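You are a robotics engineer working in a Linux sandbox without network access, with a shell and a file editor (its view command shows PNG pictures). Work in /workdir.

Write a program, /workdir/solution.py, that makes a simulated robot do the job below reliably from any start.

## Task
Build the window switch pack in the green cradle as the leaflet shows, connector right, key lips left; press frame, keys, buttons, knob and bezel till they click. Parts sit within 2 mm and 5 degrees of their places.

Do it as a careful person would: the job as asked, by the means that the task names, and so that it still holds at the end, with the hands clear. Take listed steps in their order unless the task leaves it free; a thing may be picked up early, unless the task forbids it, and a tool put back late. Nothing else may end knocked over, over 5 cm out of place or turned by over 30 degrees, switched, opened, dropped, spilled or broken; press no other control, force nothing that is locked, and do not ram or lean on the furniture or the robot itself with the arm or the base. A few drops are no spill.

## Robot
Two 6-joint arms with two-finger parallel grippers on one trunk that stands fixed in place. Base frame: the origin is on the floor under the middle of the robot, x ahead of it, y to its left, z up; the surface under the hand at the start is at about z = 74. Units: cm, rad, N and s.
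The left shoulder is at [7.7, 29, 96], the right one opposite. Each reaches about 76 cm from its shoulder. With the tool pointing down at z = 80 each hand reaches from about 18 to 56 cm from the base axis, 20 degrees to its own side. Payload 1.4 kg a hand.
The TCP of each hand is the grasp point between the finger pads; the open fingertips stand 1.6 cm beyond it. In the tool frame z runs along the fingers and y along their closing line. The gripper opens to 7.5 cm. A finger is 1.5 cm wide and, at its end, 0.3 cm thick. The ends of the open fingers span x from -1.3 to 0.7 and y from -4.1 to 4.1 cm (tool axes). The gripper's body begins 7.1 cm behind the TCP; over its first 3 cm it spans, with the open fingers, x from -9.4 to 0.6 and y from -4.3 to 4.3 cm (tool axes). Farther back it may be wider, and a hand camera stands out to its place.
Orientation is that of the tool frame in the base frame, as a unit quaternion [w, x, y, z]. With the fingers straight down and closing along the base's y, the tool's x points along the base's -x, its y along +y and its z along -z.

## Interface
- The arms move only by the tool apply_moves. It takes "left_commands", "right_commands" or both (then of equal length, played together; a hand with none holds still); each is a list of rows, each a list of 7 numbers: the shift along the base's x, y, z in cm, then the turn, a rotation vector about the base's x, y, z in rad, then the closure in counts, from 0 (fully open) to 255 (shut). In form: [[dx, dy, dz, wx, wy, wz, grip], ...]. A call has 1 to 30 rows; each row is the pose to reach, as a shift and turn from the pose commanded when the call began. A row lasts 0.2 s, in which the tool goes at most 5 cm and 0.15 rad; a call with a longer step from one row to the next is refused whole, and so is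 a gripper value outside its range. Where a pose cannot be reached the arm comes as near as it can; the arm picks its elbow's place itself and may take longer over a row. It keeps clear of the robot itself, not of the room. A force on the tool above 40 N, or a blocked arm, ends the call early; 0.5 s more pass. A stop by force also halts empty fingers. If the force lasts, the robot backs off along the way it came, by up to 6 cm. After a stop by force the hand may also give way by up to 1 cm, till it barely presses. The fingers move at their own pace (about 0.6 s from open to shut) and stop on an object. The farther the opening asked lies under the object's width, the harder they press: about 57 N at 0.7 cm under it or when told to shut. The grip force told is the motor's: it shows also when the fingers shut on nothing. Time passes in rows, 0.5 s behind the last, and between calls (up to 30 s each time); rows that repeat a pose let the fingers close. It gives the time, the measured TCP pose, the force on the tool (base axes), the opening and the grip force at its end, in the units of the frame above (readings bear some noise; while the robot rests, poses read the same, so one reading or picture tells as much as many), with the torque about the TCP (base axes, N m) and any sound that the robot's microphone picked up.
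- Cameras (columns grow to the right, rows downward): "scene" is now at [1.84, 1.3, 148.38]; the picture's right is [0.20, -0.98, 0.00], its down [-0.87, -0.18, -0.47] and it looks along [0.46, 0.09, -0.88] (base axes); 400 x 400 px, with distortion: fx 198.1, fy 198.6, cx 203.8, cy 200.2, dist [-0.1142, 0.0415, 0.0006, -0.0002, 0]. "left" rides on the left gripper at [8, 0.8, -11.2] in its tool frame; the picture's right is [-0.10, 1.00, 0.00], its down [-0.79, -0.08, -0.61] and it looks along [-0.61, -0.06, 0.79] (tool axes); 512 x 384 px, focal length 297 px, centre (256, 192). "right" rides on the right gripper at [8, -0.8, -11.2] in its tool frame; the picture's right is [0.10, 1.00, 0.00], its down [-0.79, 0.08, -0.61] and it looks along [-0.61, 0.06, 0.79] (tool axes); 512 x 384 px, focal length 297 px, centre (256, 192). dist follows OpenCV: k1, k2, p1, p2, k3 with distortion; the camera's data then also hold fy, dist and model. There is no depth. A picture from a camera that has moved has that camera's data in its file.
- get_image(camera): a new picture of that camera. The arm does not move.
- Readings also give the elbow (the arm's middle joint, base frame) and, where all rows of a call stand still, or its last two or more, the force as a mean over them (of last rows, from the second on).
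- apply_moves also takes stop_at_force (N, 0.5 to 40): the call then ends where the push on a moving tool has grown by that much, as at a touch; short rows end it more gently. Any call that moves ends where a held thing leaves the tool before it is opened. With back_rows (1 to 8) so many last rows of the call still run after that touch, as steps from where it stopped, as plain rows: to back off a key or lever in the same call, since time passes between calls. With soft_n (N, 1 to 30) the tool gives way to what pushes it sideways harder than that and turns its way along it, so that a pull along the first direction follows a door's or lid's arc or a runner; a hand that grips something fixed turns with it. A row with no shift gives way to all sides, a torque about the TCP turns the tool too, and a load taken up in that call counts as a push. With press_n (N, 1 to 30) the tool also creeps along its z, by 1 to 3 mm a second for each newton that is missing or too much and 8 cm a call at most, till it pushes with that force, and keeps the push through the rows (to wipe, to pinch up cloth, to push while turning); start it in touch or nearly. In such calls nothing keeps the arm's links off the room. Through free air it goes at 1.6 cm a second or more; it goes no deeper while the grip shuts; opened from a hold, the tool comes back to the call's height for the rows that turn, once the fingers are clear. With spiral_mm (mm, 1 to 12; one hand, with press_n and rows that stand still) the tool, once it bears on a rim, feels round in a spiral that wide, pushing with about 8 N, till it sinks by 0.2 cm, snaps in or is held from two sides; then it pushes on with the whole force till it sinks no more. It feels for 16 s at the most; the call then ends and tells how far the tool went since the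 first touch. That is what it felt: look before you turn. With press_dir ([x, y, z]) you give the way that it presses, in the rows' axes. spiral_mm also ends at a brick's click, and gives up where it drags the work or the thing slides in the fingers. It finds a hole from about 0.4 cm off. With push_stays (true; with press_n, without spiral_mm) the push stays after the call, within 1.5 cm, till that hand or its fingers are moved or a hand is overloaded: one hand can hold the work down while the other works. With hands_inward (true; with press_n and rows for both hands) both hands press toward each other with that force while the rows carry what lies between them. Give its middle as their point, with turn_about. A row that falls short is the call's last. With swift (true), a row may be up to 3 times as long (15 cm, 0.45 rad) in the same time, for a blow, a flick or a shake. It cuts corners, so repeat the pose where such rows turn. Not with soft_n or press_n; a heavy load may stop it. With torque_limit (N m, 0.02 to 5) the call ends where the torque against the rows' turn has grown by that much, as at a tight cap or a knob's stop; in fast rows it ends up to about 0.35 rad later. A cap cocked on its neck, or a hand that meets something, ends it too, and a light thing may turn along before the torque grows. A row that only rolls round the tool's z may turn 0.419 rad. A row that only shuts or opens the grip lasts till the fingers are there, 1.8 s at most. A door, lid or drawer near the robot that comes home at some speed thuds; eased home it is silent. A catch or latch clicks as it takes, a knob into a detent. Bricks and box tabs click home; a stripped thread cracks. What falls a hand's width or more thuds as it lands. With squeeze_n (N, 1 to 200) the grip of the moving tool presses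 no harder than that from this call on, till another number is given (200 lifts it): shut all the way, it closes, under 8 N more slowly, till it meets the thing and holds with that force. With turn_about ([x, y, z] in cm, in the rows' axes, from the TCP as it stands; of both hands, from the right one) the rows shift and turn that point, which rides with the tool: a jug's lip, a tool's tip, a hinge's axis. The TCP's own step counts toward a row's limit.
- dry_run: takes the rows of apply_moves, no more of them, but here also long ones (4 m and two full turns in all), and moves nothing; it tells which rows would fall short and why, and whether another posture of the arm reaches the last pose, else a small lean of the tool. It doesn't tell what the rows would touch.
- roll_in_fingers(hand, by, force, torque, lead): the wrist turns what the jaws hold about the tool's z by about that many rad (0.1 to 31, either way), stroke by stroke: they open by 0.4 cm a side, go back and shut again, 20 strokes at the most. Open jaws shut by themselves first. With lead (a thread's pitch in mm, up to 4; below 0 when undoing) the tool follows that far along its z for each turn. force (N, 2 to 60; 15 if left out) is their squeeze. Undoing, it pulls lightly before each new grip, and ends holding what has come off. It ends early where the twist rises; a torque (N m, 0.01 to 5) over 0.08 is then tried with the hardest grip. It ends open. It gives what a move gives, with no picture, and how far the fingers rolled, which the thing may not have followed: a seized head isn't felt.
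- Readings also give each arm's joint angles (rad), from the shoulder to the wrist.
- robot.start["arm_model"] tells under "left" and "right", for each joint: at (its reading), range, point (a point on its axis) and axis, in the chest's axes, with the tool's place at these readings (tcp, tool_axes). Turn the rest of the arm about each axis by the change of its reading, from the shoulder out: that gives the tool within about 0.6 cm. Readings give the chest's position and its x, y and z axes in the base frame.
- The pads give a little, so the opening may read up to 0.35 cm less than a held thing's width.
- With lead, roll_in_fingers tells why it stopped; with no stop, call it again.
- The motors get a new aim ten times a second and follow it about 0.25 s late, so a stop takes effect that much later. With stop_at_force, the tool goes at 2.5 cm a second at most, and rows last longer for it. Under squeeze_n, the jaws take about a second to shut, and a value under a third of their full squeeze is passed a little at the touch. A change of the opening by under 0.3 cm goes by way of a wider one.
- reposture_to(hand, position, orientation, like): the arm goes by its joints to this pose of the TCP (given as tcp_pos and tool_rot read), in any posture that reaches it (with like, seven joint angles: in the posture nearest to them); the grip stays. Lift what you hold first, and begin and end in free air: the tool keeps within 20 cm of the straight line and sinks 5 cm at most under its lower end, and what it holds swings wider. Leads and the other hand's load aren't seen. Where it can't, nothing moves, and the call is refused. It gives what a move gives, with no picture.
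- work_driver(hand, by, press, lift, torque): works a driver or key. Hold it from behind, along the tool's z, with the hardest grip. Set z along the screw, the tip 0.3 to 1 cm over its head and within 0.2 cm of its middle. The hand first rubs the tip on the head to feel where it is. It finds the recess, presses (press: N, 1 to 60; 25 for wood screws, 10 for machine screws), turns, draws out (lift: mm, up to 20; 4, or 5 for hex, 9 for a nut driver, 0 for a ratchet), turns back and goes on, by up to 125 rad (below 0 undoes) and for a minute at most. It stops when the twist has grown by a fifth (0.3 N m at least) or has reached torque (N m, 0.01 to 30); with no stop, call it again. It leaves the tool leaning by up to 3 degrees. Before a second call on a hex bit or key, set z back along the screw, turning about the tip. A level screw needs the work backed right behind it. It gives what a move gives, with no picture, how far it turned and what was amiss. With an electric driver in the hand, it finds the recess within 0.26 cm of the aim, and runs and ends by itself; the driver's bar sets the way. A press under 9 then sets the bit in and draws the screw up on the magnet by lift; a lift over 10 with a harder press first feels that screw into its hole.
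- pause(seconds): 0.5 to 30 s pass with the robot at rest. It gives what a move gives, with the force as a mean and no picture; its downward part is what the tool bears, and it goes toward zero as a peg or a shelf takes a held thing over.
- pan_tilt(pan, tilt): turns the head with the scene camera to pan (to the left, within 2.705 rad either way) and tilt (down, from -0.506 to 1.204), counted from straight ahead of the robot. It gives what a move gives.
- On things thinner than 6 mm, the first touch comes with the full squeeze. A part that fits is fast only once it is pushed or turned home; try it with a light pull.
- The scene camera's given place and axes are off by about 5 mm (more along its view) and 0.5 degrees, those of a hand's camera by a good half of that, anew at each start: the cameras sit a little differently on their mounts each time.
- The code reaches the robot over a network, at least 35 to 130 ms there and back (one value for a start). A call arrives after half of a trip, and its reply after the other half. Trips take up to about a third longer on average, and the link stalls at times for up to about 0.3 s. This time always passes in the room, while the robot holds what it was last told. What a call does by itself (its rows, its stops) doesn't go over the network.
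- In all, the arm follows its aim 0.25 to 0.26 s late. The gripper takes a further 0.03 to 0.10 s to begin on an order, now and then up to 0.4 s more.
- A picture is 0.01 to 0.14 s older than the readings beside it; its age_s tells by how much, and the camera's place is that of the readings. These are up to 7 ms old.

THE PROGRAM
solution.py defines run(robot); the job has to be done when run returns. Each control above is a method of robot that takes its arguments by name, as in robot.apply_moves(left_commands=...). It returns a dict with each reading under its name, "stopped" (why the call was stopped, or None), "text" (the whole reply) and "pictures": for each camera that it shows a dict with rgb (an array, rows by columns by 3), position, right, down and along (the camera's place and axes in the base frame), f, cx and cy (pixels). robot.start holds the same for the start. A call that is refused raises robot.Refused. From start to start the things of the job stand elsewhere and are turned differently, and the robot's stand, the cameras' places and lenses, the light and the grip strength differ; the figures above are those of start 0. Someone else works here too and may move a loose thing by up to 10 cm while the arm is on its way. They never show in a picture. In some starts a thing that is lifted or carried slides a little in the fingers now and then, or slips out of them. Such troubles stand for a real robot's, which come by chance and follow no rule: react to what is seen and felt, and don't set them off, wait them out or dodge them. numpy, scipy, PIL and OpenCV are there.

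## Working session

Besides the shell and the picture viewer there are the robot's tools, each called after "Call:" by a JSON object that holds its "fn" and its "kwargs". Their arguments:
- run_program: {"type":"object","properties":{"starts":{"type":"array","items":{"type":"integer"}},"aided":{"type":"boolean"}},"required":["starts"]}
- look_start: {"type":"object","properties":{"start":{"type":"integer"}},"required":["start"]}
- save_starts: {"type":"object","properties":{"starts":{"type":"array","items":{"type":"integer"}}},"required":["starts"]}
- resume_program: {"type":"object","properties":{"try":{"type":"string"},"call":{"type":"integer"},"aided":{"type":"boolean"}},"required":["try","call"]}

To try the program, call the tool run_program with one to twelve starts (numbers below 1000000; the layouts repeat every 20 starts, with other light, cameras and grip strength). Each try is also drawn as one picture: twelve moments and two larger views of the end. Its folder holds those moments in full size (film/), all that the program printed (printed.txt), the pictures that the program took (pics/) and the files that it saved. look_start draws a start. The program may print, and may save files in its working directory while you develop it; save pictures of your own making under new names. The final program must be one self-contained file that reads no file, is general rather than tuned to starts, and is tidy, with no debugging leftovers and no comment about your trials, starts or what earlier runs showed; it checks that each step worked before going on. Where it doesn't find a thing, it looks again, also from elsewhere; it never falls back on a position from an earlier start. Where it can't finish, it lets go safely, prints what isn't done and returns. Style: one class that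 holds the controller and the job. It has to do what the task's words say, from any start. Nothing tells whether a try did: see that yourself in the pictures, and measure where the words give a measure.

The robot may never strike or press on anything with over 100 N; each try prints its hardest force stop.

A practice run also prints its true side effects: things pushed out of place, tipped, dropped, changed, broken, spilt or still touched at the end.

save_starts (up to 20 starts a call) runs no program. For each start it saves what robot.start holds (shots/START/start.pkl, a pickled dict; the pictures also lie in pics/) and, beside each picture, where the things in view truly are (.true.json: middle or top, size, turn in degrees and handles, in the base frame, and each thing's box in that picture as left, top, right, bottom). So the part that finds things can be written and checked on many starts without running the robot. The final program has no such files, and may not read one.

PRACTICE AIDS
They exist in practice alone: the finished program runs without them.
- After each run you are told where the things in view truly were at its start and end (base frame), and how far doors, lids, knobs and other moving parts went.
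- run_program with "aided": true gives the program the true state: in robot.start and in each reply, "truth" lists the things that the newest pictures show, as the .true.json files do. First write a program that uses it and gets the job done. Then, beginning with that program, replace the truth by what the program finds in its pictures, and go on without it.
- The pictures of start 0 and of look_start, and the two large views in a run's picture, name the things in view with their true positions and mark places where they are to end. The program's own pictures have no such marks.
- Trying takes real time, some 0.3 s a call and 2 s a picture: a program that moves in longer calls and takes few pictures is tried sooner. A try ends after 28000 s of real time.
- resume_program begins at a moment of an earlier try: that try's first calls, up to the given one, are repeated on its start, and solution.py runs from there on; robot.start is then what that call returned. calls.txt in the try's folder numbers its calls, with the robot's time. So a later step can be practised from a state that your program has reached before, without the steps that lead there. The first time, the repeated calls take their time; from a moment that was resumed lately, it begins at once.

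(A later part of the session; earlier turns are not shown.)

```bash
cd /workdir/dev; ls; wc -l src/*.py; cat src/h_plan.py
```

```text
aims.py
bak
base0.py
base1.py
bundle.py
bz.py
chk.py
e1.py
e10.py
e11.py
e12.py
e13.py
e14.py
e15.py
e16.py
e2.py
e3.py
e4.py
e5.py
e6.py
e7.py
e8.py
e9.py
ed.py
endchk.py
fac.py
fake.py
fal.py
film.py
fing.py
fo.py
fr.py
fr2.py
held.py
inj.sh
k1.pkl
k1.py
k10.py
k11.py
k12.py
k13.py
k2.py
k3.py
k4.pkl
k4.py
k5.pkl
k5.py
k5a.pkl
k6.py
k7.py
k8.py
k9.py
kin0.py
l.sh
lg.py
lib.py
m1.py
m2.py
m3.py
m4.py
meas.py
models.py
mont.py
obs.pkl
oor.py
pl.py
pt.py
rect0.py
replay.py
rows.py
rows604.txt
s2.sh
show.py
slips.py
sm.sh
sma.py
src
t.py
t1.py
t2.py
tap.py
tr.py
truths.pkl
truths.py
   155 src/a_geo.py
   211 src/b_shapes.py
   194 src/c_vis.py
   269 src/d_find.py
   186 src/e_kin.py
   294 src/f_move.py
   486 src/g_see.py
   154 src/h_plan.py
   532 src/i_job.py
  2481 total

    # ---------------------------------------------------------------------------------------------------- planning

    def seat(self, step):
        """Where a part belongs, given where the part that guides it has been seen."""
        base = world(self.base_of(step))
        return pose((*base[:2, 3], TABLE), (0, 0, heading(base))) @ step.seat

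    def base_of(self, step):
        return next(thing for thing in [self.cradle] + self.built if thing.kind == step.base)

    def besides(self, thing):
        return [other for other in self.things if other is not thing]

    def posture_costs(self, arm, tools, care=1):
        """How badly the arm stands at tool poses near the table; a stretched arm moves less exactly."""
        cost = np.full(tools.shape[:-2], np.inf)
        over_table = (tools[..., 2, :3] @ HAND_SPHERES[:, :3].T - HAND_SPHERES[:, 3]).min(-1) + tools[..., 2, 3] - TABLE
        possible = (over_table > 0.4) & (tools[..., 2, 2] < 0)
        if possible.any():
            _, slack, bend = self.reach(arm, tools[possible])
            reached = (slack > 0.05) & (bend > LEAST_BEND + 0.01)
            possible[possible] = reached
            room = np.minimum(self.clearance(arm, tools[possible], NARROW), over_table[possible])
            strain = care * 0.25 / bend ** 2 + 30 * np.maximum(0.42 - bend, 0) + 3 * np.maximum(0.25 - slack, 0)
            cost[possible] = strain[reached] + np.maximum(1.3 - room, 0) + np.where(room > 0.2, 0, np.inf)
        return cost + care * (tools[..., 2, 0] + 0.2) ** 2

    def finger_room(self, tool, width, obstacles):
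        """The opening that leaves the fingers most room between the part and the obstacles, and that room."""
        openings = np.minimum(width + np.array([0.35, 0.6, 0.9, 1.3, 1.8]), OPEN)
        points = np.array([moved(tool, finger_points(opening)) for opening in openings])
        distances = np.minimum(distance_to(obstacles + self.room[1:2], points), distance_to(self.room[:1], points + (0, 0, HOVER)) - 0.8)
        rooms = np.minimum(distances.min(1), (openings - width) / 2)
        return openings[(rooms + 0.02 * openings).argmax()], rooms.max()

    def crowding_cost(self, tool, width, obstacles):
        """How badly other things stand in the way of a grip."""
        hand_room = (distance_to(obstacles, moved(tool, HAND_SPHERES[:, :3])) - HAND_SPHERES[:, 3]).min()
        room = min(self.finger_room(tool, width, obstacles)[1], hand_room)
        return 3 * max(0.5 - room, 0) + 20 * max(0.1 - room, 0)

    def rests_for(self, thing):
        """Poses in which a part could be put down, on the mat or, for the flat parts, on the rails; and a cost for each.

        Mat that has not been seen to be bare is the last resort.
        """
        others, cells, shape = self.besides(thing), self.cells(), thing.shape
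        spots = cells[self.on_mat(cells, 3) & (distance_to(others, cells) > 3.3)]
        turns = [resting(thing.kind, rotation((0, 0, yaw)) @ lie, (0, 0, 0)) for yaw in np.radians(np.arange(0, 360, 15))
                 for lie, _ in LIES["key"][:6 if has_tumbled(thing) else 1]]
        rests = self.random.permutation((np.array([pose((*spot[:2], TABLE)) for spot in spots])[:, None] @ turns).reshape(-1, 4, 4))
        grid = [np.linspace(shape.low[0], shape.high[0], 12), (-3, -1, 1, 3)] if thing.kind in LONG else [(-1.5, 0, 1.5)] * 2
        footprint = np.array(list(itertools.product(*grid, [0.5])))
        points = carried(rests, footprint)
        index = (moved(inverse(self.bench.local), points)[..., 1::-1] - self.mat[0, ::-1] - 1) / 2
        bare = ndimage.map_coordinates(self.bare, np.moveaxis(index, -1, 0), order=0).all(1)
        free, on_rails, count = self.on_mat(points, 1).all(1), [], 1500 if has_tumbled(thing) else 600
        if thing.kind in LONG:
            free &= distance_to(others, points - (0, 0, 0.3)).min(1) > 1
            on_rails = [world(rails) @ pose((0, y, rails.shape.high[2]), (0, 0, yaw)) for rails in others for y in (-3.5, 0, 3.5)
                        for yaw in (0, np.pi) if rails.kind == "rails" and "pad" not in self.missing()]
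            on_rails = [rest for rest in on_rails
                        if distance_to([other for other in others if other.kind != "rails"], moved(rest, footprint)).min() > 1]
        sure = [*on_rails, *rests[free & bare][:count]]
        rests = np.array([*sure, *rests[free & ~bare][:count // 2]]).reshape(-1, 4, 4)
        by_wall = np.maximum(11 - distance_to(self.room[1:], rests[:, :3, 3]), 0)
        return rests, 0.2 * by_wall + 5 * (np.arange(len(rests)) >= len(sure))

    def grip_costs(self, kind, places, care=1, tilt=np.eye(4)):
        """How badly the arm would stand, for each place of a part, each arm and each grip."""
        tools = places[:, None] @ (grips_on(kind).tools @ tilt)
        lowest = tools[..., 2, 3] + FINGER_END * tools[..., 2, 2] - FINGER_HALF * np.abs(tools[..., 2, 0])
        return np.stack([self.posture_costs(arm, tools, care) + np.where(lowest > TABLE - 0.06, 0, np.inf) for arm in self.arms], 1)

    def misgivings(self, kind, places):
        """What speaks against each grip itself, in the same order; more if one like it has just failed."""
        grips = grips_on(kind)
        tools, costs = places[:, None] @ grips.tools, np.tile(grips.costs, (len(places), 2, 1))
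        for arm, tool in self.failures:
            costs[:, int(arm is self.arms[1])] += np.exp(-((tools - tool) ** 2 @ (8, 8, 8, 0.1)).sum(-1))
        return costs

    def awkwardness(self, thing, shift=(0, 0, 0)):
        """The cost of the best grip on a part that lies on the mat, after a shift."""
        grips, place = grips_on(thing.kind), pose(shift) @ raised(world(thing), TABLE - foot_of(thing))
        return cheapest(self.grip_costs(thing.kind, place[None])[0] + grips.costs,
                        lambda _, k: self.crowding_cost(place @ grips.tools[k], grips.widths[k], self.besides(thing)))[0]

    def plan(self, thing, step):
        """Which arm takes a part and how; and, unless it can be built in so, where it is put down for a new grip.

        The hand can hardly swing by a right angle, so a part that has tumbled is let go a little tilted.
        """
        grips, obstacles = grips_on(thing.kind), self.besides(thing)
        place = raised(world(thing), max(0, TABLE - foot_of(thing)))

        def crowding(where, k):
            return self.crowding_cost(where @ grips.tools[k], grips.widths[k], obstacles)

        def crowding_at_rest(n):
            return crowding(rests[n], k) + crowding(rests[n], (retaking[n] + onward).min(0).argmin())

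        def chosen(rest):
            return Record(thing=thing, arm=self.arms[side], grip=grips.tools[k], width=grips.widths[k], overturned=overturned,
                          rest=rest, cost=cost)

        taking = (self.grip_costs(thing.kind, place[None]) + self.misgivings(thing.kind, place[None]))[0]
        overturned = thing.kind in LONG and place[2, 2] < 0.6
        direct = self.grip_costs(thing.kind, self.seat(step)[None], 3)[0] + np.where(grips.final, 0, np.inf)
        onward = direct = np.zeros_like(direct) if overturned else direct
        cost, (side, k) = cheapest(taking + direct, lambda _, k: crowding(place, k))
        plan = chosen(None)
        if not overturned and cost > direct.min() + REGRIP + taking.min():
            rests, doubts = self.rests_for(thing)
            tilt = pose(FINGERTIP, (0, -0.1 * has_tumbled(thing), 0)) @ pose(-FINGERTIP)
            squarely = self.grip_costs(thing.kind, rests)
            putting = self.grip_costs(thing.kind, rests, 1, tilt) if has_tumbled(thing) else squarely
            retaking = squarely + self.misgivings(thing.kind, rests)
            for _ in range(4):
                via = REGRIP + putting + (2 * doubts + (retaking + onward).min((1, 2)))[:, None, None]
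                onward = np.minimum(direct, via.min(0, initial=np.inf))
            cost, (side, k) = cheapest(taking + onward, lambda _, k: crowding(place, k))
            if onward[side, k] < direct[side, k]:
                extra, n = cheapest(via[:, side, k] - onward[side, k], crowding_at_rest)
                if cost + extra < plan.cost:
                    plan = chosen(rests[n] @ grips.tools[k] @ tilt @ inverse(grips.tools[k]))
        return plan

    def plan_meeting(self, giver):
        """A pose in the air for a flat part that is held from the wrong side, and the other hand's grip on it there."""
        def is_free(arm, tools):
            tools = np.stack([tools, tools @ STAND_OFF])
            _, slack, bend = self.reach(arm, tools)
            free = (slack > 0.15) & (bend > 0.5) & (carried(tools, HAND_SPHERES[:, :3])[..., 2].min(-1) > CRUISE)
            free[free] = self.clearance(arm, tools[free], OPEN) > 3
            return free.all(0)

        def cost(plan):
            tool = plan.place @ plan.grip
            room = self.separation(taker, np.array([tool, tool @ STAND_OFF]), plan.place @ own, with_load=False).min()
            return plan.cost + (tool @ taker.mount.local)[2, 2] + max(5 - room, 0)

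        taker, thing, own, grips = self.other(giver), giver.held, inverse(giver.held.local), grips_on(giver.held.kind)
        useful = np.flatnonzero((grips.tools[:, 2, 2] < -0.7) & (grips.tools[:, 2, 0] < 0.01) & (grips.widths > 4)
                                & (np.abs(grips.tools[:, 0, 3] - own[0, 3]) > 5.5))
        places = np.array([pose(self.random.uniform((26, -18, TABLE + 14), (50, 18, TABLE + 36)), turn)
                           for turn in self.random.normal(0, 1.5, (40000, 3))])
        places = places[is_free(giver, places @ own)]
        options = self.random.permutation(np.argwhere(is_free(taker, places[:, None] @ grips.tools[useful])))[:800]
        if not len(options):
            raise Setback(f"the {thing.kind} cannot be turned over")
        return min((Record(thing=thing, arm=taker, place=places[n], grip=grips.tools[useful[k]] @ pose((0, 0, 0.2)),
                           width=grips.widths[useful[k]], cost=grips.costs[useful[k]]) for n, k in options), key=cost)
```

```bash
cd /workdir/dev; cat src/i_job.py
```

```text
    # ---------------------------------------------------------------------------------------------------- handling

    def set_fingers(self, arm, opening):
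        """Opens or shuts the fingers while friction holds the arm where it is."""
        arm.opening = opening
        self.send(arm, [arm.joints + 0.3 * arm.lead * self.friction(arm, arm.joints)] * 5)

    def aiming(self, arm, target, point, side, turn, lean):
        """The way a point of the hand goes per cm of height when the shoulder alone lifts it, and a measure for settle
        that tells how far from the target the hand would come down that way.
        """
        way = jacobian(arm.links, self.readings_for(arm, target), moved(target, point))[:3, 1]
        measure = np.diag([1 / side, 1 / side, 0, 1 / lean, 1 / lean, 1 / turn])
        measure[:2, 2] = -way[:2] / way[2] / side
        return way / way[2], measure

    def sink(self, arm, point, height, tries=1):
        """Lowers a point of the hand to a height by the shoulder alone, which leaves the other joints where they are."""
        for _ in range(tries):
            place, shoulder = moved(self.tool(arm), point), np.eye(6)[1]
            depth = place[2] - height
            if depth < 0.1:
                break
            arm.lead[1] = 1
            start = arm.joints + arm.lead * self.friction(arm, arm.joints) * (0.5, 1, 0, 0.25, 0.5, 0.5)
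            turn = -depth / jacobian(arm.links, arm.joints, place)[2, 1]
            self.send(arm, [start + shoulder * (0.85 * arm.drag[0] + turn * part) for part in [*eased(depth / 0.15), 1]])

    def press(self, arm, target, point, force, draw=(0, 0, 0)):
        """Moves straight to the target, bears down with a point of the hand, draws it along if asked to, and eases off.

        All joints give way evenly. Returns where the point has stayed, as seen from its target.
        """
        path = [(tool, 0) for tool in line_between(self.tool(arm), target, 0.2)]
        path += [(target, load) for load in np.linspace(0, force, 2 + int(force / 3))[1:]]
        path += [(tool, force) for tool in line_between(target, pose(draw) @ target, 0.4)[1:]]
        aims, last = [], arm.joints
        for tool, load in path:
            joints = self.readings_for(arm, tool)
            lever = jacobian(arm.links, joints, moved(tool, point))[2]
            arm.lead, last = np.clip(arm.lead + (joints - last) / 0.002, -1, 1), joints
            aims.append(joints + arm.lead * self.friction(arm, joints) * (0.5, 1, 1, 1, 0.5, 0.5) - lever * load / STIFFNESS)
        with contextlib.suppress(Setback):
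            self.send(arm, aims)
        self.send(arm, [(arm.aim + arm.joints) / 2, arm.joints])
        return moved(self.tool(arm), point) - moved(target, point)

    def lift_off(self, arm, height):
        self.glide(arm, raised(self.tool(arm), height), 0.7)

    def inspect(self, plan):
        """Brings the open hand over a part and looks at it from there; tells whether it lies as the plan assumes.

        Glare may spoil that look, so less is asked of a part that has been found anew where it was doubted.
        """
        arm, thing, planned = plan.arm, plan.thing, world(plan.thing)
        target = planned @ plan.grip
        arm.opening, _ = self.finger_room(target, plan.width, self.besides(thing))
        self.travel(arm, raised(target, HOVER))
        thing.sigma = np.maximum(thing.sigma, leeway(thing.local, 0.3, 0.05, *ROCKING * has_tumbled(thing)))
        view, = self.look([arm], [thing])
        from_above = unit(world(view)[:3, 3] - middle_of(thing))[2] > 0.45
        if thing.kind in LONG:
            if thing.share > 0.5:
                self.turn_right_way(view, thing)
        elif thing.kind == self.stray and from_above and thing.share > (0.5 if "button" in thing.kind else 0.2):
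            self.tell_faces(view, thing)
        found_anew = any(norm((tool - target)[:3, 3]) < 1.5 for _, tool in self.failures)
        present = thing.share > (0.15 if found_anew else 0.5)
        if not present:
            self.failures.append((arm, target))
            self.forget(thing, view)
        self.take_stock(view, thing)
        change = offset(planned, world(thing))
        return present and norm(change[:3]) < 1.2 and norm(change[3:]) < 0.3 and self.reach(arm, world(thing) @ plan.grip)[1] > 0

    def pick(self, plan):
        """Takes the part that the hand is over, and lifts it."""
        arm, thing = plan.arm, plan.thing
        target = world(thing) @ plan.grip
        self.failures.append((arm, target))
        opening, room = self.finger_room(target, plan.width, self.besides(thing))
        top = moved(world(thing), box_corners(thing.shape))[:, 2].max()
        above = np.clip(top + 0.3 - moved(target, finger_points(0))[:, 2].min(), 0.6, 1.4)
        levels = moved(plan.grip, finger_points(0))[:, 2]
        lies_flat = thing.kind in LONG and min(abs(levels.min()), abs(levels.max() - thing.shape.high[2])) < 0.03
        way, measure = self.aiming(arm, target, FINGERTIP, np.clip(0.4 * room, 0.07, 0.2), 0.04, 0.012 if lies_flat else 0.05)
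        arm.opening = opening
        level = moved(target, FINGERTIP)[2] - 0.2 * lies_flat
        for _ in range(2):
            for hover in (raised(target, above), pose(0.15 * way) @ target):
                self.glide(arm, hover)
                self.settle(arm, hover, FINGERTIP, measure, 3)
            self.sink(arm, FINGERTIP, level, 3)
            if moved(self.tool(arm), FINGERTIP)[2] > level - 0.45:
                break
        while_open = self.tool(arm)
        self.set_fingers(arm, 0)
        if not self.grips(arm, plan.width):
            self.set_fingers(arm, opening)
            self.lift_off(arm, 3)
            raise Setback(f"the fingers have not caught the {thing.kind}")
        thing.source, thing.snaps = world(thing), self.snaps
        self.take_hold(arm, plan, while_open)
        self.check_hold(arm, [arm])
        thing.gripped = thing.local
        self.lift_off(arm, 1.5)
        beneath = self.room[0].shape.high[0] + 1 - moved(self.tool(arm) @ thing.local, box_corners(thing.shape))[:, 0].min()
        if beneath > 0:
            self.glide(arm, pose((beneath, 0, 0)) @ self.tool(arm))
        if not self.grips(arm, plan.width):
            raise Setback(f"the {thing.kind} has slipped")
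        self.failures.pop()

    def grips(self, arm, width):
        return abs(arm.gap + 0.1 - width) < 0.35

    def take_hold(self, arm, plan, while_open):
        """Hangs the part on the hand, squared and centred by the fingers. The hand may have given way as they shut."""
        thing, jump = plan.thing, offset(while_open, self.tool(arm))
        found = inverse(while_open @ pose(jump[:3] / 2, jump[3:] / 2)) @ world(thing) @ plan.grip
        shift = moved(found, FINGERTIP) * (1, 0, 1)
        thing.local = thing.prior = pose(shift, rotvec(found[:3, :3]) * (0, 1, 0)) @ pose(-FINGERTIP) @ inverse(plan.grip)
        squeezed = np.abs(thing.local[1, :3]) > 0.9
        thing.play = np.r_[np.where(squeezed, 0.03, 0.15 + norm(jump[:3]) / 2),
                           np.where(squeezed, 0.04, 0.025 if "key" in thing.kind else 0.015)]
        thing.parent, thing.lit, thing.width, arm.held = arm.hand, thing.kind in LONG, plan.width, thing

    def check_hold(self, arm, arms, focus=(), looseness=1.0):
        """Measures how the part sits in the fingers."""
        thing = arm.held
        thing.sigma = thing.play * looseness
        if self.grips(arm, thing.width):
            self.look(arms, [thing, *focus])
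        if not self.grips(arm, thing.width) or thing.share < 0.3 and thing.count > 10:
            raise Setback(f"the {thing.kind} has slipped")

    def has_slid(self, arm):
        """Whether the hand's camera shows the part elsewhere than when it was gripped."""
        thing = arm.held
        then, now = (moved(place, thing.shape.middle) for place in (thing.gripped, thing.local))
        aside = norm(np.cross(now - then, unit(then - arm.mount.local[:3, 3])))
        return aside > 0.15 or norm(offset(thing.gripped, thing.local)[3:]) > 0.12

    def let_go(self, arm):
        """Opens the fingers as far as there is room, and lifts the hand."""
        thing, arm.held = arm.held, None
        self.set_free(thing, self.tool(arm) @ thing.local)
        self.set_fingers(arm, self.finger_room(self.tool(arm), thing.width, self.besides(thing))[0])
        self.lift_off(arm, 3)

    def set_free(self, thing, place):
        """Notes that a part lies on the bench again."""
        thing.parent, thing.local, thing.lit, thing.play = self.bench, inverse(self.bench.local) @ place, True, 0
        self.things = self.besides(thing) + [thing]

    def put_down(self, arm, rest):
        """Puts the held part down for a new grip."""
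        thing = arm.held
        target = rest @ inverse(thing.local)
        self.travel(arm, raised(target, 2))
        thing.sigma = thing.play
        self.look([arm], [thing])
        corners = self.load_corners(arm)
        level = moved(rest, box_corners(thing.shape))[:, 2].min() + max(0, TABLE - moved(target, finger_points(0))[:, 2].min())
        self.glide(arm, raised(target, level + 0.1 - moved(target, corners)[:, 2].min()), 0.3)
        self.sink(arm, corners[moved(self.tool(arm), corners)[:, 2].argmin()], level - 0.15)
        self.let_go(arm)
        thing.local = inverse(self.bench.local) @ settled(thing.kind, pose((*world(thing)[:2, 3], rest[2, 3]), rest[:3, :3]))
        thing.shape, thing.sigma = SHAPES[thing.kind], leeway(thing.local, 0.3, 0.08)
        self.take_stock(*self.look([arm], [thing]))

    def set_aside(self, arm):
        """Puts the held part down where there is room, or else back where it came from."""
        thing = arm.held
        rests, doubts = self.rests_for(thing)
        rests = np.array([thing.source, *rests])
        tools = rests @ inverse(thing.local)
        costs = np.minimum(self.posture_costs(arm, tools), self.posture_costs(arm, raised(tools, 1)) + 3)
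        costs += 0.03 * norm((tools - self.tool(arm))[:, :3, 3]) + np.r_[3, doubts]
        costs += 2 * np.maximum(TABLE - carried(tools, finger_points(0))[..., 2].min(1), 0)
        cost, index = cheapest(costs, lambda n: self.crowding_cost(tools[n], thing.width, self.besides(thing)))
        if np.isinf(cost):
            return self.put_down(arm, raised(world(thing), TABLE - moved(self.tool(arm), self.load_corners(arm))[:, 2].min()))
        self.put_down(arm, rests[index])

    def hand_over(self, giver):
        """Passes a flat part that has fallen over to the other hand, which takes it from its top. Returns that arm."""
        self.withdraw(self.other(giver))
        self.other(giver).opening = OPEN
        plan = self.plan_meeting(giver)
        taker, thing = plan.arm, plan.thing
        self.travel(giver, plan.place @ inverse(thing.local))
        self.travel(taker, plan.place @ plan.grip @ STAND_OFF, insist=True)
        self.glide(taker, plan.place @ plan.grip @ pose((0, 0, -3.5)), 1)
        thing.sigma = np.repeat([0.6, 0.05], 3)
        self.look([taker], [thing])
        self.glide(taker, world(thing) @ plan.grip)
        with contextlib.suppress(Setback):
            self.set_fingers(taker, 0)
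        if self.grips(taker, plan.width):
            giver.held = None
            self.take_hold(taker, plan, self.tool(taker))
            thing.play = 2 * thing.play
        empty = giver if taker.held else taker
        self.set_fingers(empty, OPEN)
        self.glide(empty, self.tool(empty) @ STAND_OFF, 1)
        self.withdraw(empty)
        if not taker.held:
            raise Setback(f"the other hand has not caught the {thing.kind}")
        return taker

    def way_home(self, thing):
        """The level way from a thing to the nearer shoulder."""
        return min(((arm.links.base - world(thing)[:3, 3]) * (1, 1, 0) for arm in self.arms), key=norm)

    def is_remote(self, thing):
        return norm(self.way_home(thing)) > FAR or distance_to(self.room[1:], middle_of(thing)) < 5

    def needs_sliding(self, plan):
        """Whether a part lies too far away or too hemmed in for a grip."""
        if plan.cost < 9 or self.is_remote(plan.thing):
            return plan.cost > 9
        return foot_of(plan.thing) < TABLE + 0.4 and self.awkwardness(plan.thing) > (7 if self.setbacks > 1 else 27)

    def slide(self, thing):
        """Slides a part over the mat to where it can be gripped, with a fingertip behind it.

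        The bezel may also be drawn by a window, but only lengthwise, as it would tip over otherwise.
        """
        def hooks(way):
            in_line = edges[np.abs(np.cross(edges - middle, way)[:, 2]) < 0.5]
            for behind in (1, 0.6, 0.3):
                yield middle + way * (((in_line - middle) @ way).min() - behind), way, 0.3
            if thing.kind == "bezel":
                lengthwise = world(thing)[:3, 0] * np.sign(world(thing)[:3, 0] @ way)
                yield middle + KEY_COLUMN * lengthwise, lengthwise, 0.2

        def room(draw):
            return min(1.5, distance_to(self.besides(thing), edges + np.linspace(0.1, 1, 10)[:, None, None] * draw).min())

        def drawback(way):
            finger_room = min(0.8, distance_to(self.besides(thing), next(hooks(way))[0]))
            return min(self.awkwardness(thing, 5 * way), 15) - 6 * room(5 * way) - 10 * finger_room

        if thing.kind not in LONG:
            self.stray = thing.kind
        middle, edges, ways = middle_of(thing), moved(world(thing), thing.shape.mids), [unit(self.way_home(thing))]
        if not self.is_remote(thing):
            ways = sorted((rotation((0, 0, turn)) @ ways[0] for turn in np.radians(range(0, 360, 20))), key=drawback)[:6]
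        for spot, way, swerve in itertools.chain(*map(hooks, ways)):
            draws = [rotation((0, 0, turn)) @ way * length
                     for length in np.linspace(max(norm(self.way_home(thing)) - FAR, 0) + 5, 4, 3) for turn in (0, swerve, -swerve)]
            if self.tap(np.array([*spot[:2], edges[:, 2].max()]), 3, max(draws, key=room)):
                return
        raise Setback(f"the {thing.kind} is out of reach")

    def fetch(self, step):
        """Gets a part for the step into a hand, held so that it can be built in. Returns that arm."""
        def candidates():
            loose = [thing for thing in self.things if self.is_loose(thing) and thing.kind == step.kind]
            return [thing for thing in loose if self.over_cradle(thing)] or loose

        for _ in range(8):
            if self.setbacks and candidates():
                self.search(lambda: step.kind not in self.missing(), 4)
            if not self.search(candidates):
                raise Setback(f"no {step.kind} is to be seen")
            plan = min((self.plan(thing, step) for thing in candidates()), key=lambda plan: plan.cost)
            if self.needs_sliding(plan):
                self.forget(plan.thing)
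                self.slide(plan.thing)
            elif np.isinf(plan.cost):
                self.forget(plan.thing)
                raise Setback(f"the {step.kind} is out of reach")
            elif self.inspect(plan):
                self.pick(plan)
                if plan.overturned:
                    self.set_aside(self.hand_over(plan.arm))
                elif plan.rest is None:
                    return plan.arm
                else:
                    self.put_down(plan.arm, plan.rest)
        raise Setback(f"no good grip on the {step.kind}")

    # ---------------------------------------------------------------------------------------------------- building

    def watch(self, worker, point):
        """Brings the other hand's camera to where it sees a point under the worker's hand from the side."""
        arm, tool = self.other(worker), self.tool(worker)
        tools, sights, cost = self.vantages(arm, point, 20, (256, 105), 15000)
        here = self.tool(arm)
        eye = here @ arm.mount.local
        pixel, depth = project(Record(focal=297, centre=np.array([256, 192])), point, eye)
        if depth > 0 and (np.abs(pixel - (256, 100)) < (190, 55)).all():
            tools, sights = np.concatenate([tools, [here]]), np.vstack([sights, unit(eye[:3, 3] - point)])
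            cost = np.r_[cost, 8 * np.log(norm(eye[:3, 3] - point) / 20) ** 2 - 0.3]
        centres, radii = self.outline(worker, raised(tool, -1.5))
        along = np.clip(sights @ (centres - point).T, 0, 25)
        blocked = (radii - norm(point + sights[:, None] * along[..., None] - centres))[:, radii > 1.7].max(1)
        room = np.min([self.separation(arm, tools, raised(tool, rise)) for rise in (-2.5, 3)], axis=0)
        own_sight = unit(moved(tool, worker.mount.local[:3, 3]) - point)
        cost = (cost + np.maximum(2 - room, 0) ** 2 + np.maximum(blocked + 1, 0) + 3 * (sights @ own_sight) ** 4
                + 8 * np.maximum(0.5 - sights[:, 2], 0))
        for vantage in tools[np.argsort(cost)[:15]]:
            if np.array_equal(vantage, here) and arm.opening == NARROW:
                return
            if self.is_clear(arm, vantage):
                arm.opening = NARROW
                return self.travel(arm, vantage, insist=True)

    def seated_tool(self, arm, step, height=0.0):
        """The hand's pose in which the held part is so high over its place."""
        return raised(self.seat(step), height) @ inverse(arm.held.local)

    def align(self, arm, step, scatter):
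        """Brings the held part just over its place by what both cameras show, and lowers it until it should be caught.

        After a miss, scatter (cm) makes it aim a little differently.
        """
        thing, guides = arm.held, [self.cradle, self.base_of(step)]
        aside = pose((*self.random.normal(0, scatter, 2), 0))
        self.watch(arm, self.seat(step)[:3, 3] + (0, 0, step.entry))
        self.check_hold(arm, self.arms, guides)
        if self.has_slid(arm) and self.setbacks < 3 or self.reach(arm, self.seated_tool(arm, step))[1] < 0:
            raise Setback(f"the {thing.kind} has slid in the fingers")
        thing.prior = thing.local
        way, measure = self.aiming(arm, self.seated_tool(arm, step, step.entry), thing.local[:3, 3], 0.05,
                                   *((0.009, 0.03) if step.kind in LONG else (0.04, 0.07)))
        for round_number in range(6):
            hover, point = aside @ pose(0.35 * way) @ self.seated_tool(arm, step, step.entry), thing.local[:3, 3]
            miss = moved(hover, point) - moved(self.tool(arm), point)
            if self.is_fast(thing) or round_number and self.settle(arm, hover, point, measure, 0) < 1.1 + 0.15 * round_number:
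                break
            if miss[2] > 0.3:
                self.lift_off(arm, miss[2] + 0.7)
            if norm(miss) > 0.5 or miss[2] > 0.3:
                self.glide(arm, hover, 0.3)
            self.settle(arm, hover, point, measure, 4)
            self.check_hold(arm, self.arms, guides, 0.3)
        self.sink(arm, thing.local[:3, 3], self.seat(step)[2, 3] + step.entry - 0.2, 2)

    def insert(self, arm, step):
        """Sets the held part into its place, presses it till it clicks if it is to, and lets it go."""
        thing = arm.held
        thing.shape = SHAPES.get("lifted " + step.kind, thing.shape)
        for attempt in range(4):
            if not attempt or arm.adrift:
                self.travel(arm, self.seated_tool(arm, step, step.entry + 1.8))
            self.align(arm, step, 0.03 * attempt)
            for force in (1, 5, 10, 16, 23):
                *aside, high = self.press(arm, self.seated_tool(arm, step), thing.local[:3, 3], force)
                entered = high < 0.65 * step.entry and np.hypot(*aside) < 0.55
                if self.is_fast(thing) if step.clicks else entered:
                    return self.let_go(arm)
                if force > 1 and not entered or arm.adrift:
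                    break
            if entered:
                return self.let_go(arm)
            self.lift_off(arm, step.entry + 1.5 - min(high, step.entry))
        raise Setback(f"the {step.kind} does not go in")

    def is_fast(self, thing):
        """Whether a click has been heard since the part was taken."""
        return self.snaps > thing.snaps

    def has_clicked(self, step):
        """Whether a click has been heard for each part that needs one, up to this step, and none has popped out since."""
        return self.snaps - self.pops >= sum(thing.step.clicks for thing in self.built) + step.clicks

    def tap(self, spot, force, draw=(0, 0, 0)):
        """Presses on a spot with the shut fingers, and tells whether it was within reach.

        To draw a far thing along, the hand may lie low and on its side.
        """
        pitches, rolls = ([0, 10, 20, *range(30, 70, 3)], range(-60, 61, 15)) if any(draw) else (range(0, 46, 5), [0])
        yaws, pitches, rolls = np.radians(list(itertools.product(range(0, 360, 5), pitches, rolls))).T
        turns = tool_turn(yaws, pitches) @ [rotation((0, 0, roll)) for roll in rolls]
        tips = np.c_[-np.clip(turns[:, 2, :2] / 0.3, -1, 1) * (0.4, 0.2), np.full(len(turns), FINGER_END)]
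        tools = np.array([pose(spot - turn @ tip, turn) for turn, tip in zip(turns, tips)])

        def crowding(_, k):
            way = np.linspace(0, 1, 7)[:, None, None] * draw - (0, 0, 1.2 * any(draw))
            points, centres = moved(tools[k], finger_points(0)), moved(tools[k], HAND_SPHERES[:, :3])
            finger_room = distance_to(self.things, points[points[:, 2] > spot[2] + 0.5] + way).min()
            return 4 * max(0.5 - min(finger_room, (distance_to(self.things, centres + way) - HAND_SPHERES[:, 3]).min()), 0)

        flatness = 8 * any(draw) * (1 + turns[:, 2, 2])
        cost, (side, k) = cheapest(np.array([self.posture_costs(arm, tools) + flatness for arm in self.arms]), crowding)
        if np.isinf(cost):
            return False
        arm, hover = self.arms[side], raised(tools[k], 0.6)
        arm.opening = 0
        self.travel(arm, raised(hover, 1.6))
        self.look([arm])
        self.glide(arm, hover)
        self.settle(arm, hover, tips[k], np.diag([7, 7, 0, 10, 10, 10]), 3)
        self.press(arm, raised(tools[k], -0.1), tips[k], force, draw)
        self.glide(arm, raised(self.tool(arm), 0.3) @ pose((0, 0, -4 if any(draw) else -2.5)))
        return True

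    def seat_error(self, thing, step):
        """Looks at a part that should be in its place; returns how far from it its corners are, or None if it is not seen."""
        seat, corners, was_lost = self.seat(step), box_corners(thing.shape), not among(thing, self.things)
        self.set_free(thing, seat)
        thing.sigma = np.array([0.13, 0.13, 0.3, 0.05, 0.04, 0.03])
        views = self.look(self.arms, [thing, self.cradle])
        thing.local = raised(thing.local, max(0, seat[2, 3] - world(thing)[2, 3]))
        if thing.share > 0.5 and sum(explained(view, thing) for view in views) > 0:
            return moved(inverse(seat) @ world(thing), corners) - corners
        if was_lost:
            self.forget(thing)
        return None

    def secure(self, thing, step):
        """Presses a part that has left the hand at its place until it is home, and tells whether it is."""
        def is_home():
            return self.has_clicked(step) if step.clicks else error[:, 2].mean() < 0.2 and error[:, 2].max() < 0.35

        if step.clicks and self.has_clicked(step):
            return True
        for force, spot in [*itertools.product((12, 22) if step.clicks else (3,), PRESS_SPOTS[step.kind.split()[-1]]), (0, None)]:
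            error = self.seat_error(thing, step)
            if error is None or norm(error[:, :2]).mean() > 0.3:
                return False
            if force and not is_home():
                self.tap(moved(world(thing), spot), force)
            if is_home():
                return True
        if self.pops:
            self.mend(step)
        return is_home()

    def mend(self, step):
        """Sees to an earlier part that has popped out: it is pressed home again or, if it is gone, left to be built in anew."""
        clicked = [thing for thing in reversed(self.built) if thing.step.clicks]
        arm = self.view_point(world(self.cradle)[:3, 3], 20)
        if arm and clicked:
            self.look([arm], clicked)
            gone = min(clicked, key=lambda thing: thing.share + (thing.count < 12))
            if gone.share < 0.25 and gone.count >= 12:
                self.built = [thing for thing in self.built if thing is not gone]
                self.stray = gone.kind
                self.forget(gone)
        for thing in clicked:
            if not self.has_clicked(step):
                self.tap(moved(world(thing), PRESS_SPOTS[thing.kind.split()[-1]][0]), 12)

    def record(self, thing, step):
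        """Makes a part that is home a piece of the pack, and drops what it covers from the map."""
        base, seat = self.base_of(step), self.seat(step)
        guides = any(later.base == step.kind for later in STEPS)
        thing.parent, thing.local, thing.step = base, inverse(world(base)) @ seat, step
        thing.sigma = np.array([0.03, 0.03, 0.01, 0.001, 0.001, 0.004]) if guides else None
        covered = [old for old in self.built if old.kind in ("board", "pad") and step.kind == "frame"
                   or old.kind == "pusher" and norm(old.step.seat[:2, 3] - step.seat[:2, 3]) < 0.1]
        self.things = [other for other in self.besides(thing) if not among(other, covered)] + [thing]
        self.built.append(thing)

    def recover(self):
        """Takes the arms apart and empties the hands after a setback."""
        self.note(self.robot.pause(seconds=0.5))
        for arm in sorted(self.arms, key=lambda arm: arm.held is not None) * 2:
            if (arm.adrift or self.other(arm).adrift) and self.separation(arm, self.tool(arm)) < 3:
                with contextlib.suppress(Setback):
                    self.back_away(arm)
                    self.withdraw(arm)
        for arm in self.arms:
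            self.hand_nodes(arm)
            if arm.held and self.is_fast(arm.held):
                self.let_go(arm)
            elif arm.held and arm.gap > min(0.3, arm.held.width - 0.3):
                thing = arm.held
                self.set_aside(arm)
                if self.setbacks > 1:
                    self.forget(thing)
            elif arm.held:
                self.forget(arm.held)
                arm.held = None

    def get_ready(self):
        for choice in (0, 0, 1, 0, 2):
            try:
                self.find_bench(choice)
                return self.calibrate_arms()
            except (Setback, self.robot.Refused) as setback:
                print(f"Looking again: {setback}.")
        raise Setback("the cradle was not found")

    def over_cradle(self, thing):
        return (np.abs(moved(inverse(self.bench.local), world(thing)[:3, 3])[:2]) < (8, 3.5)).all()

    def build_in(self, step):
        """Does one step. A part that was lost over the cradle may have dropped into its place."""
        thing, self.failures = None, []
        for self.setbacks in range(8):
            try:
                if self.setbacks:
                    self.stray = step.kind
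                    self.recover()
                if thing and self.over_cradle(thing) and self.secure(thing, step):
                    return self.record(thing, step)
                thing = None
                arm = self.fetch(step)
                thing = arm.held
                self.insert(arm, step)
                if self.secure(thing, step):
                    return self.record(thing, step)
                thing = None
                raise Setback(f"the {step.kind} is not home")
            except (Setback, self.robot.Refused) as setback:
                print(f"Trying again: {setback}.")
        raise Setback(f"the {step.kind} could not be built in")

    def steps_left(self):
        return [step for step in STEPS if not among(step, [thing.step for thing in self.built])]

    def build(self):
        try:
            self.get_ready()
            self.search(lambda: set(LONG).isdisjoint(self.missing()), 5)
            while self.steps_left():
                self.build_in(self.steps_left()[0])
            print("The switch pack is built.")
        except (Setback, self.robot.Refused) as setback:
            print(f"Giving up: {setback}. Not done: {', '.join(step.kind for step in self.steps_left())}.")
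            with contextlib.suppress(Setback, self.robot.Refused):
                self.recover()
        for arm in self.arms:
            with contextlib.suppress(Setback, self.robot.Refused):
                self.withdraw(arm)
```

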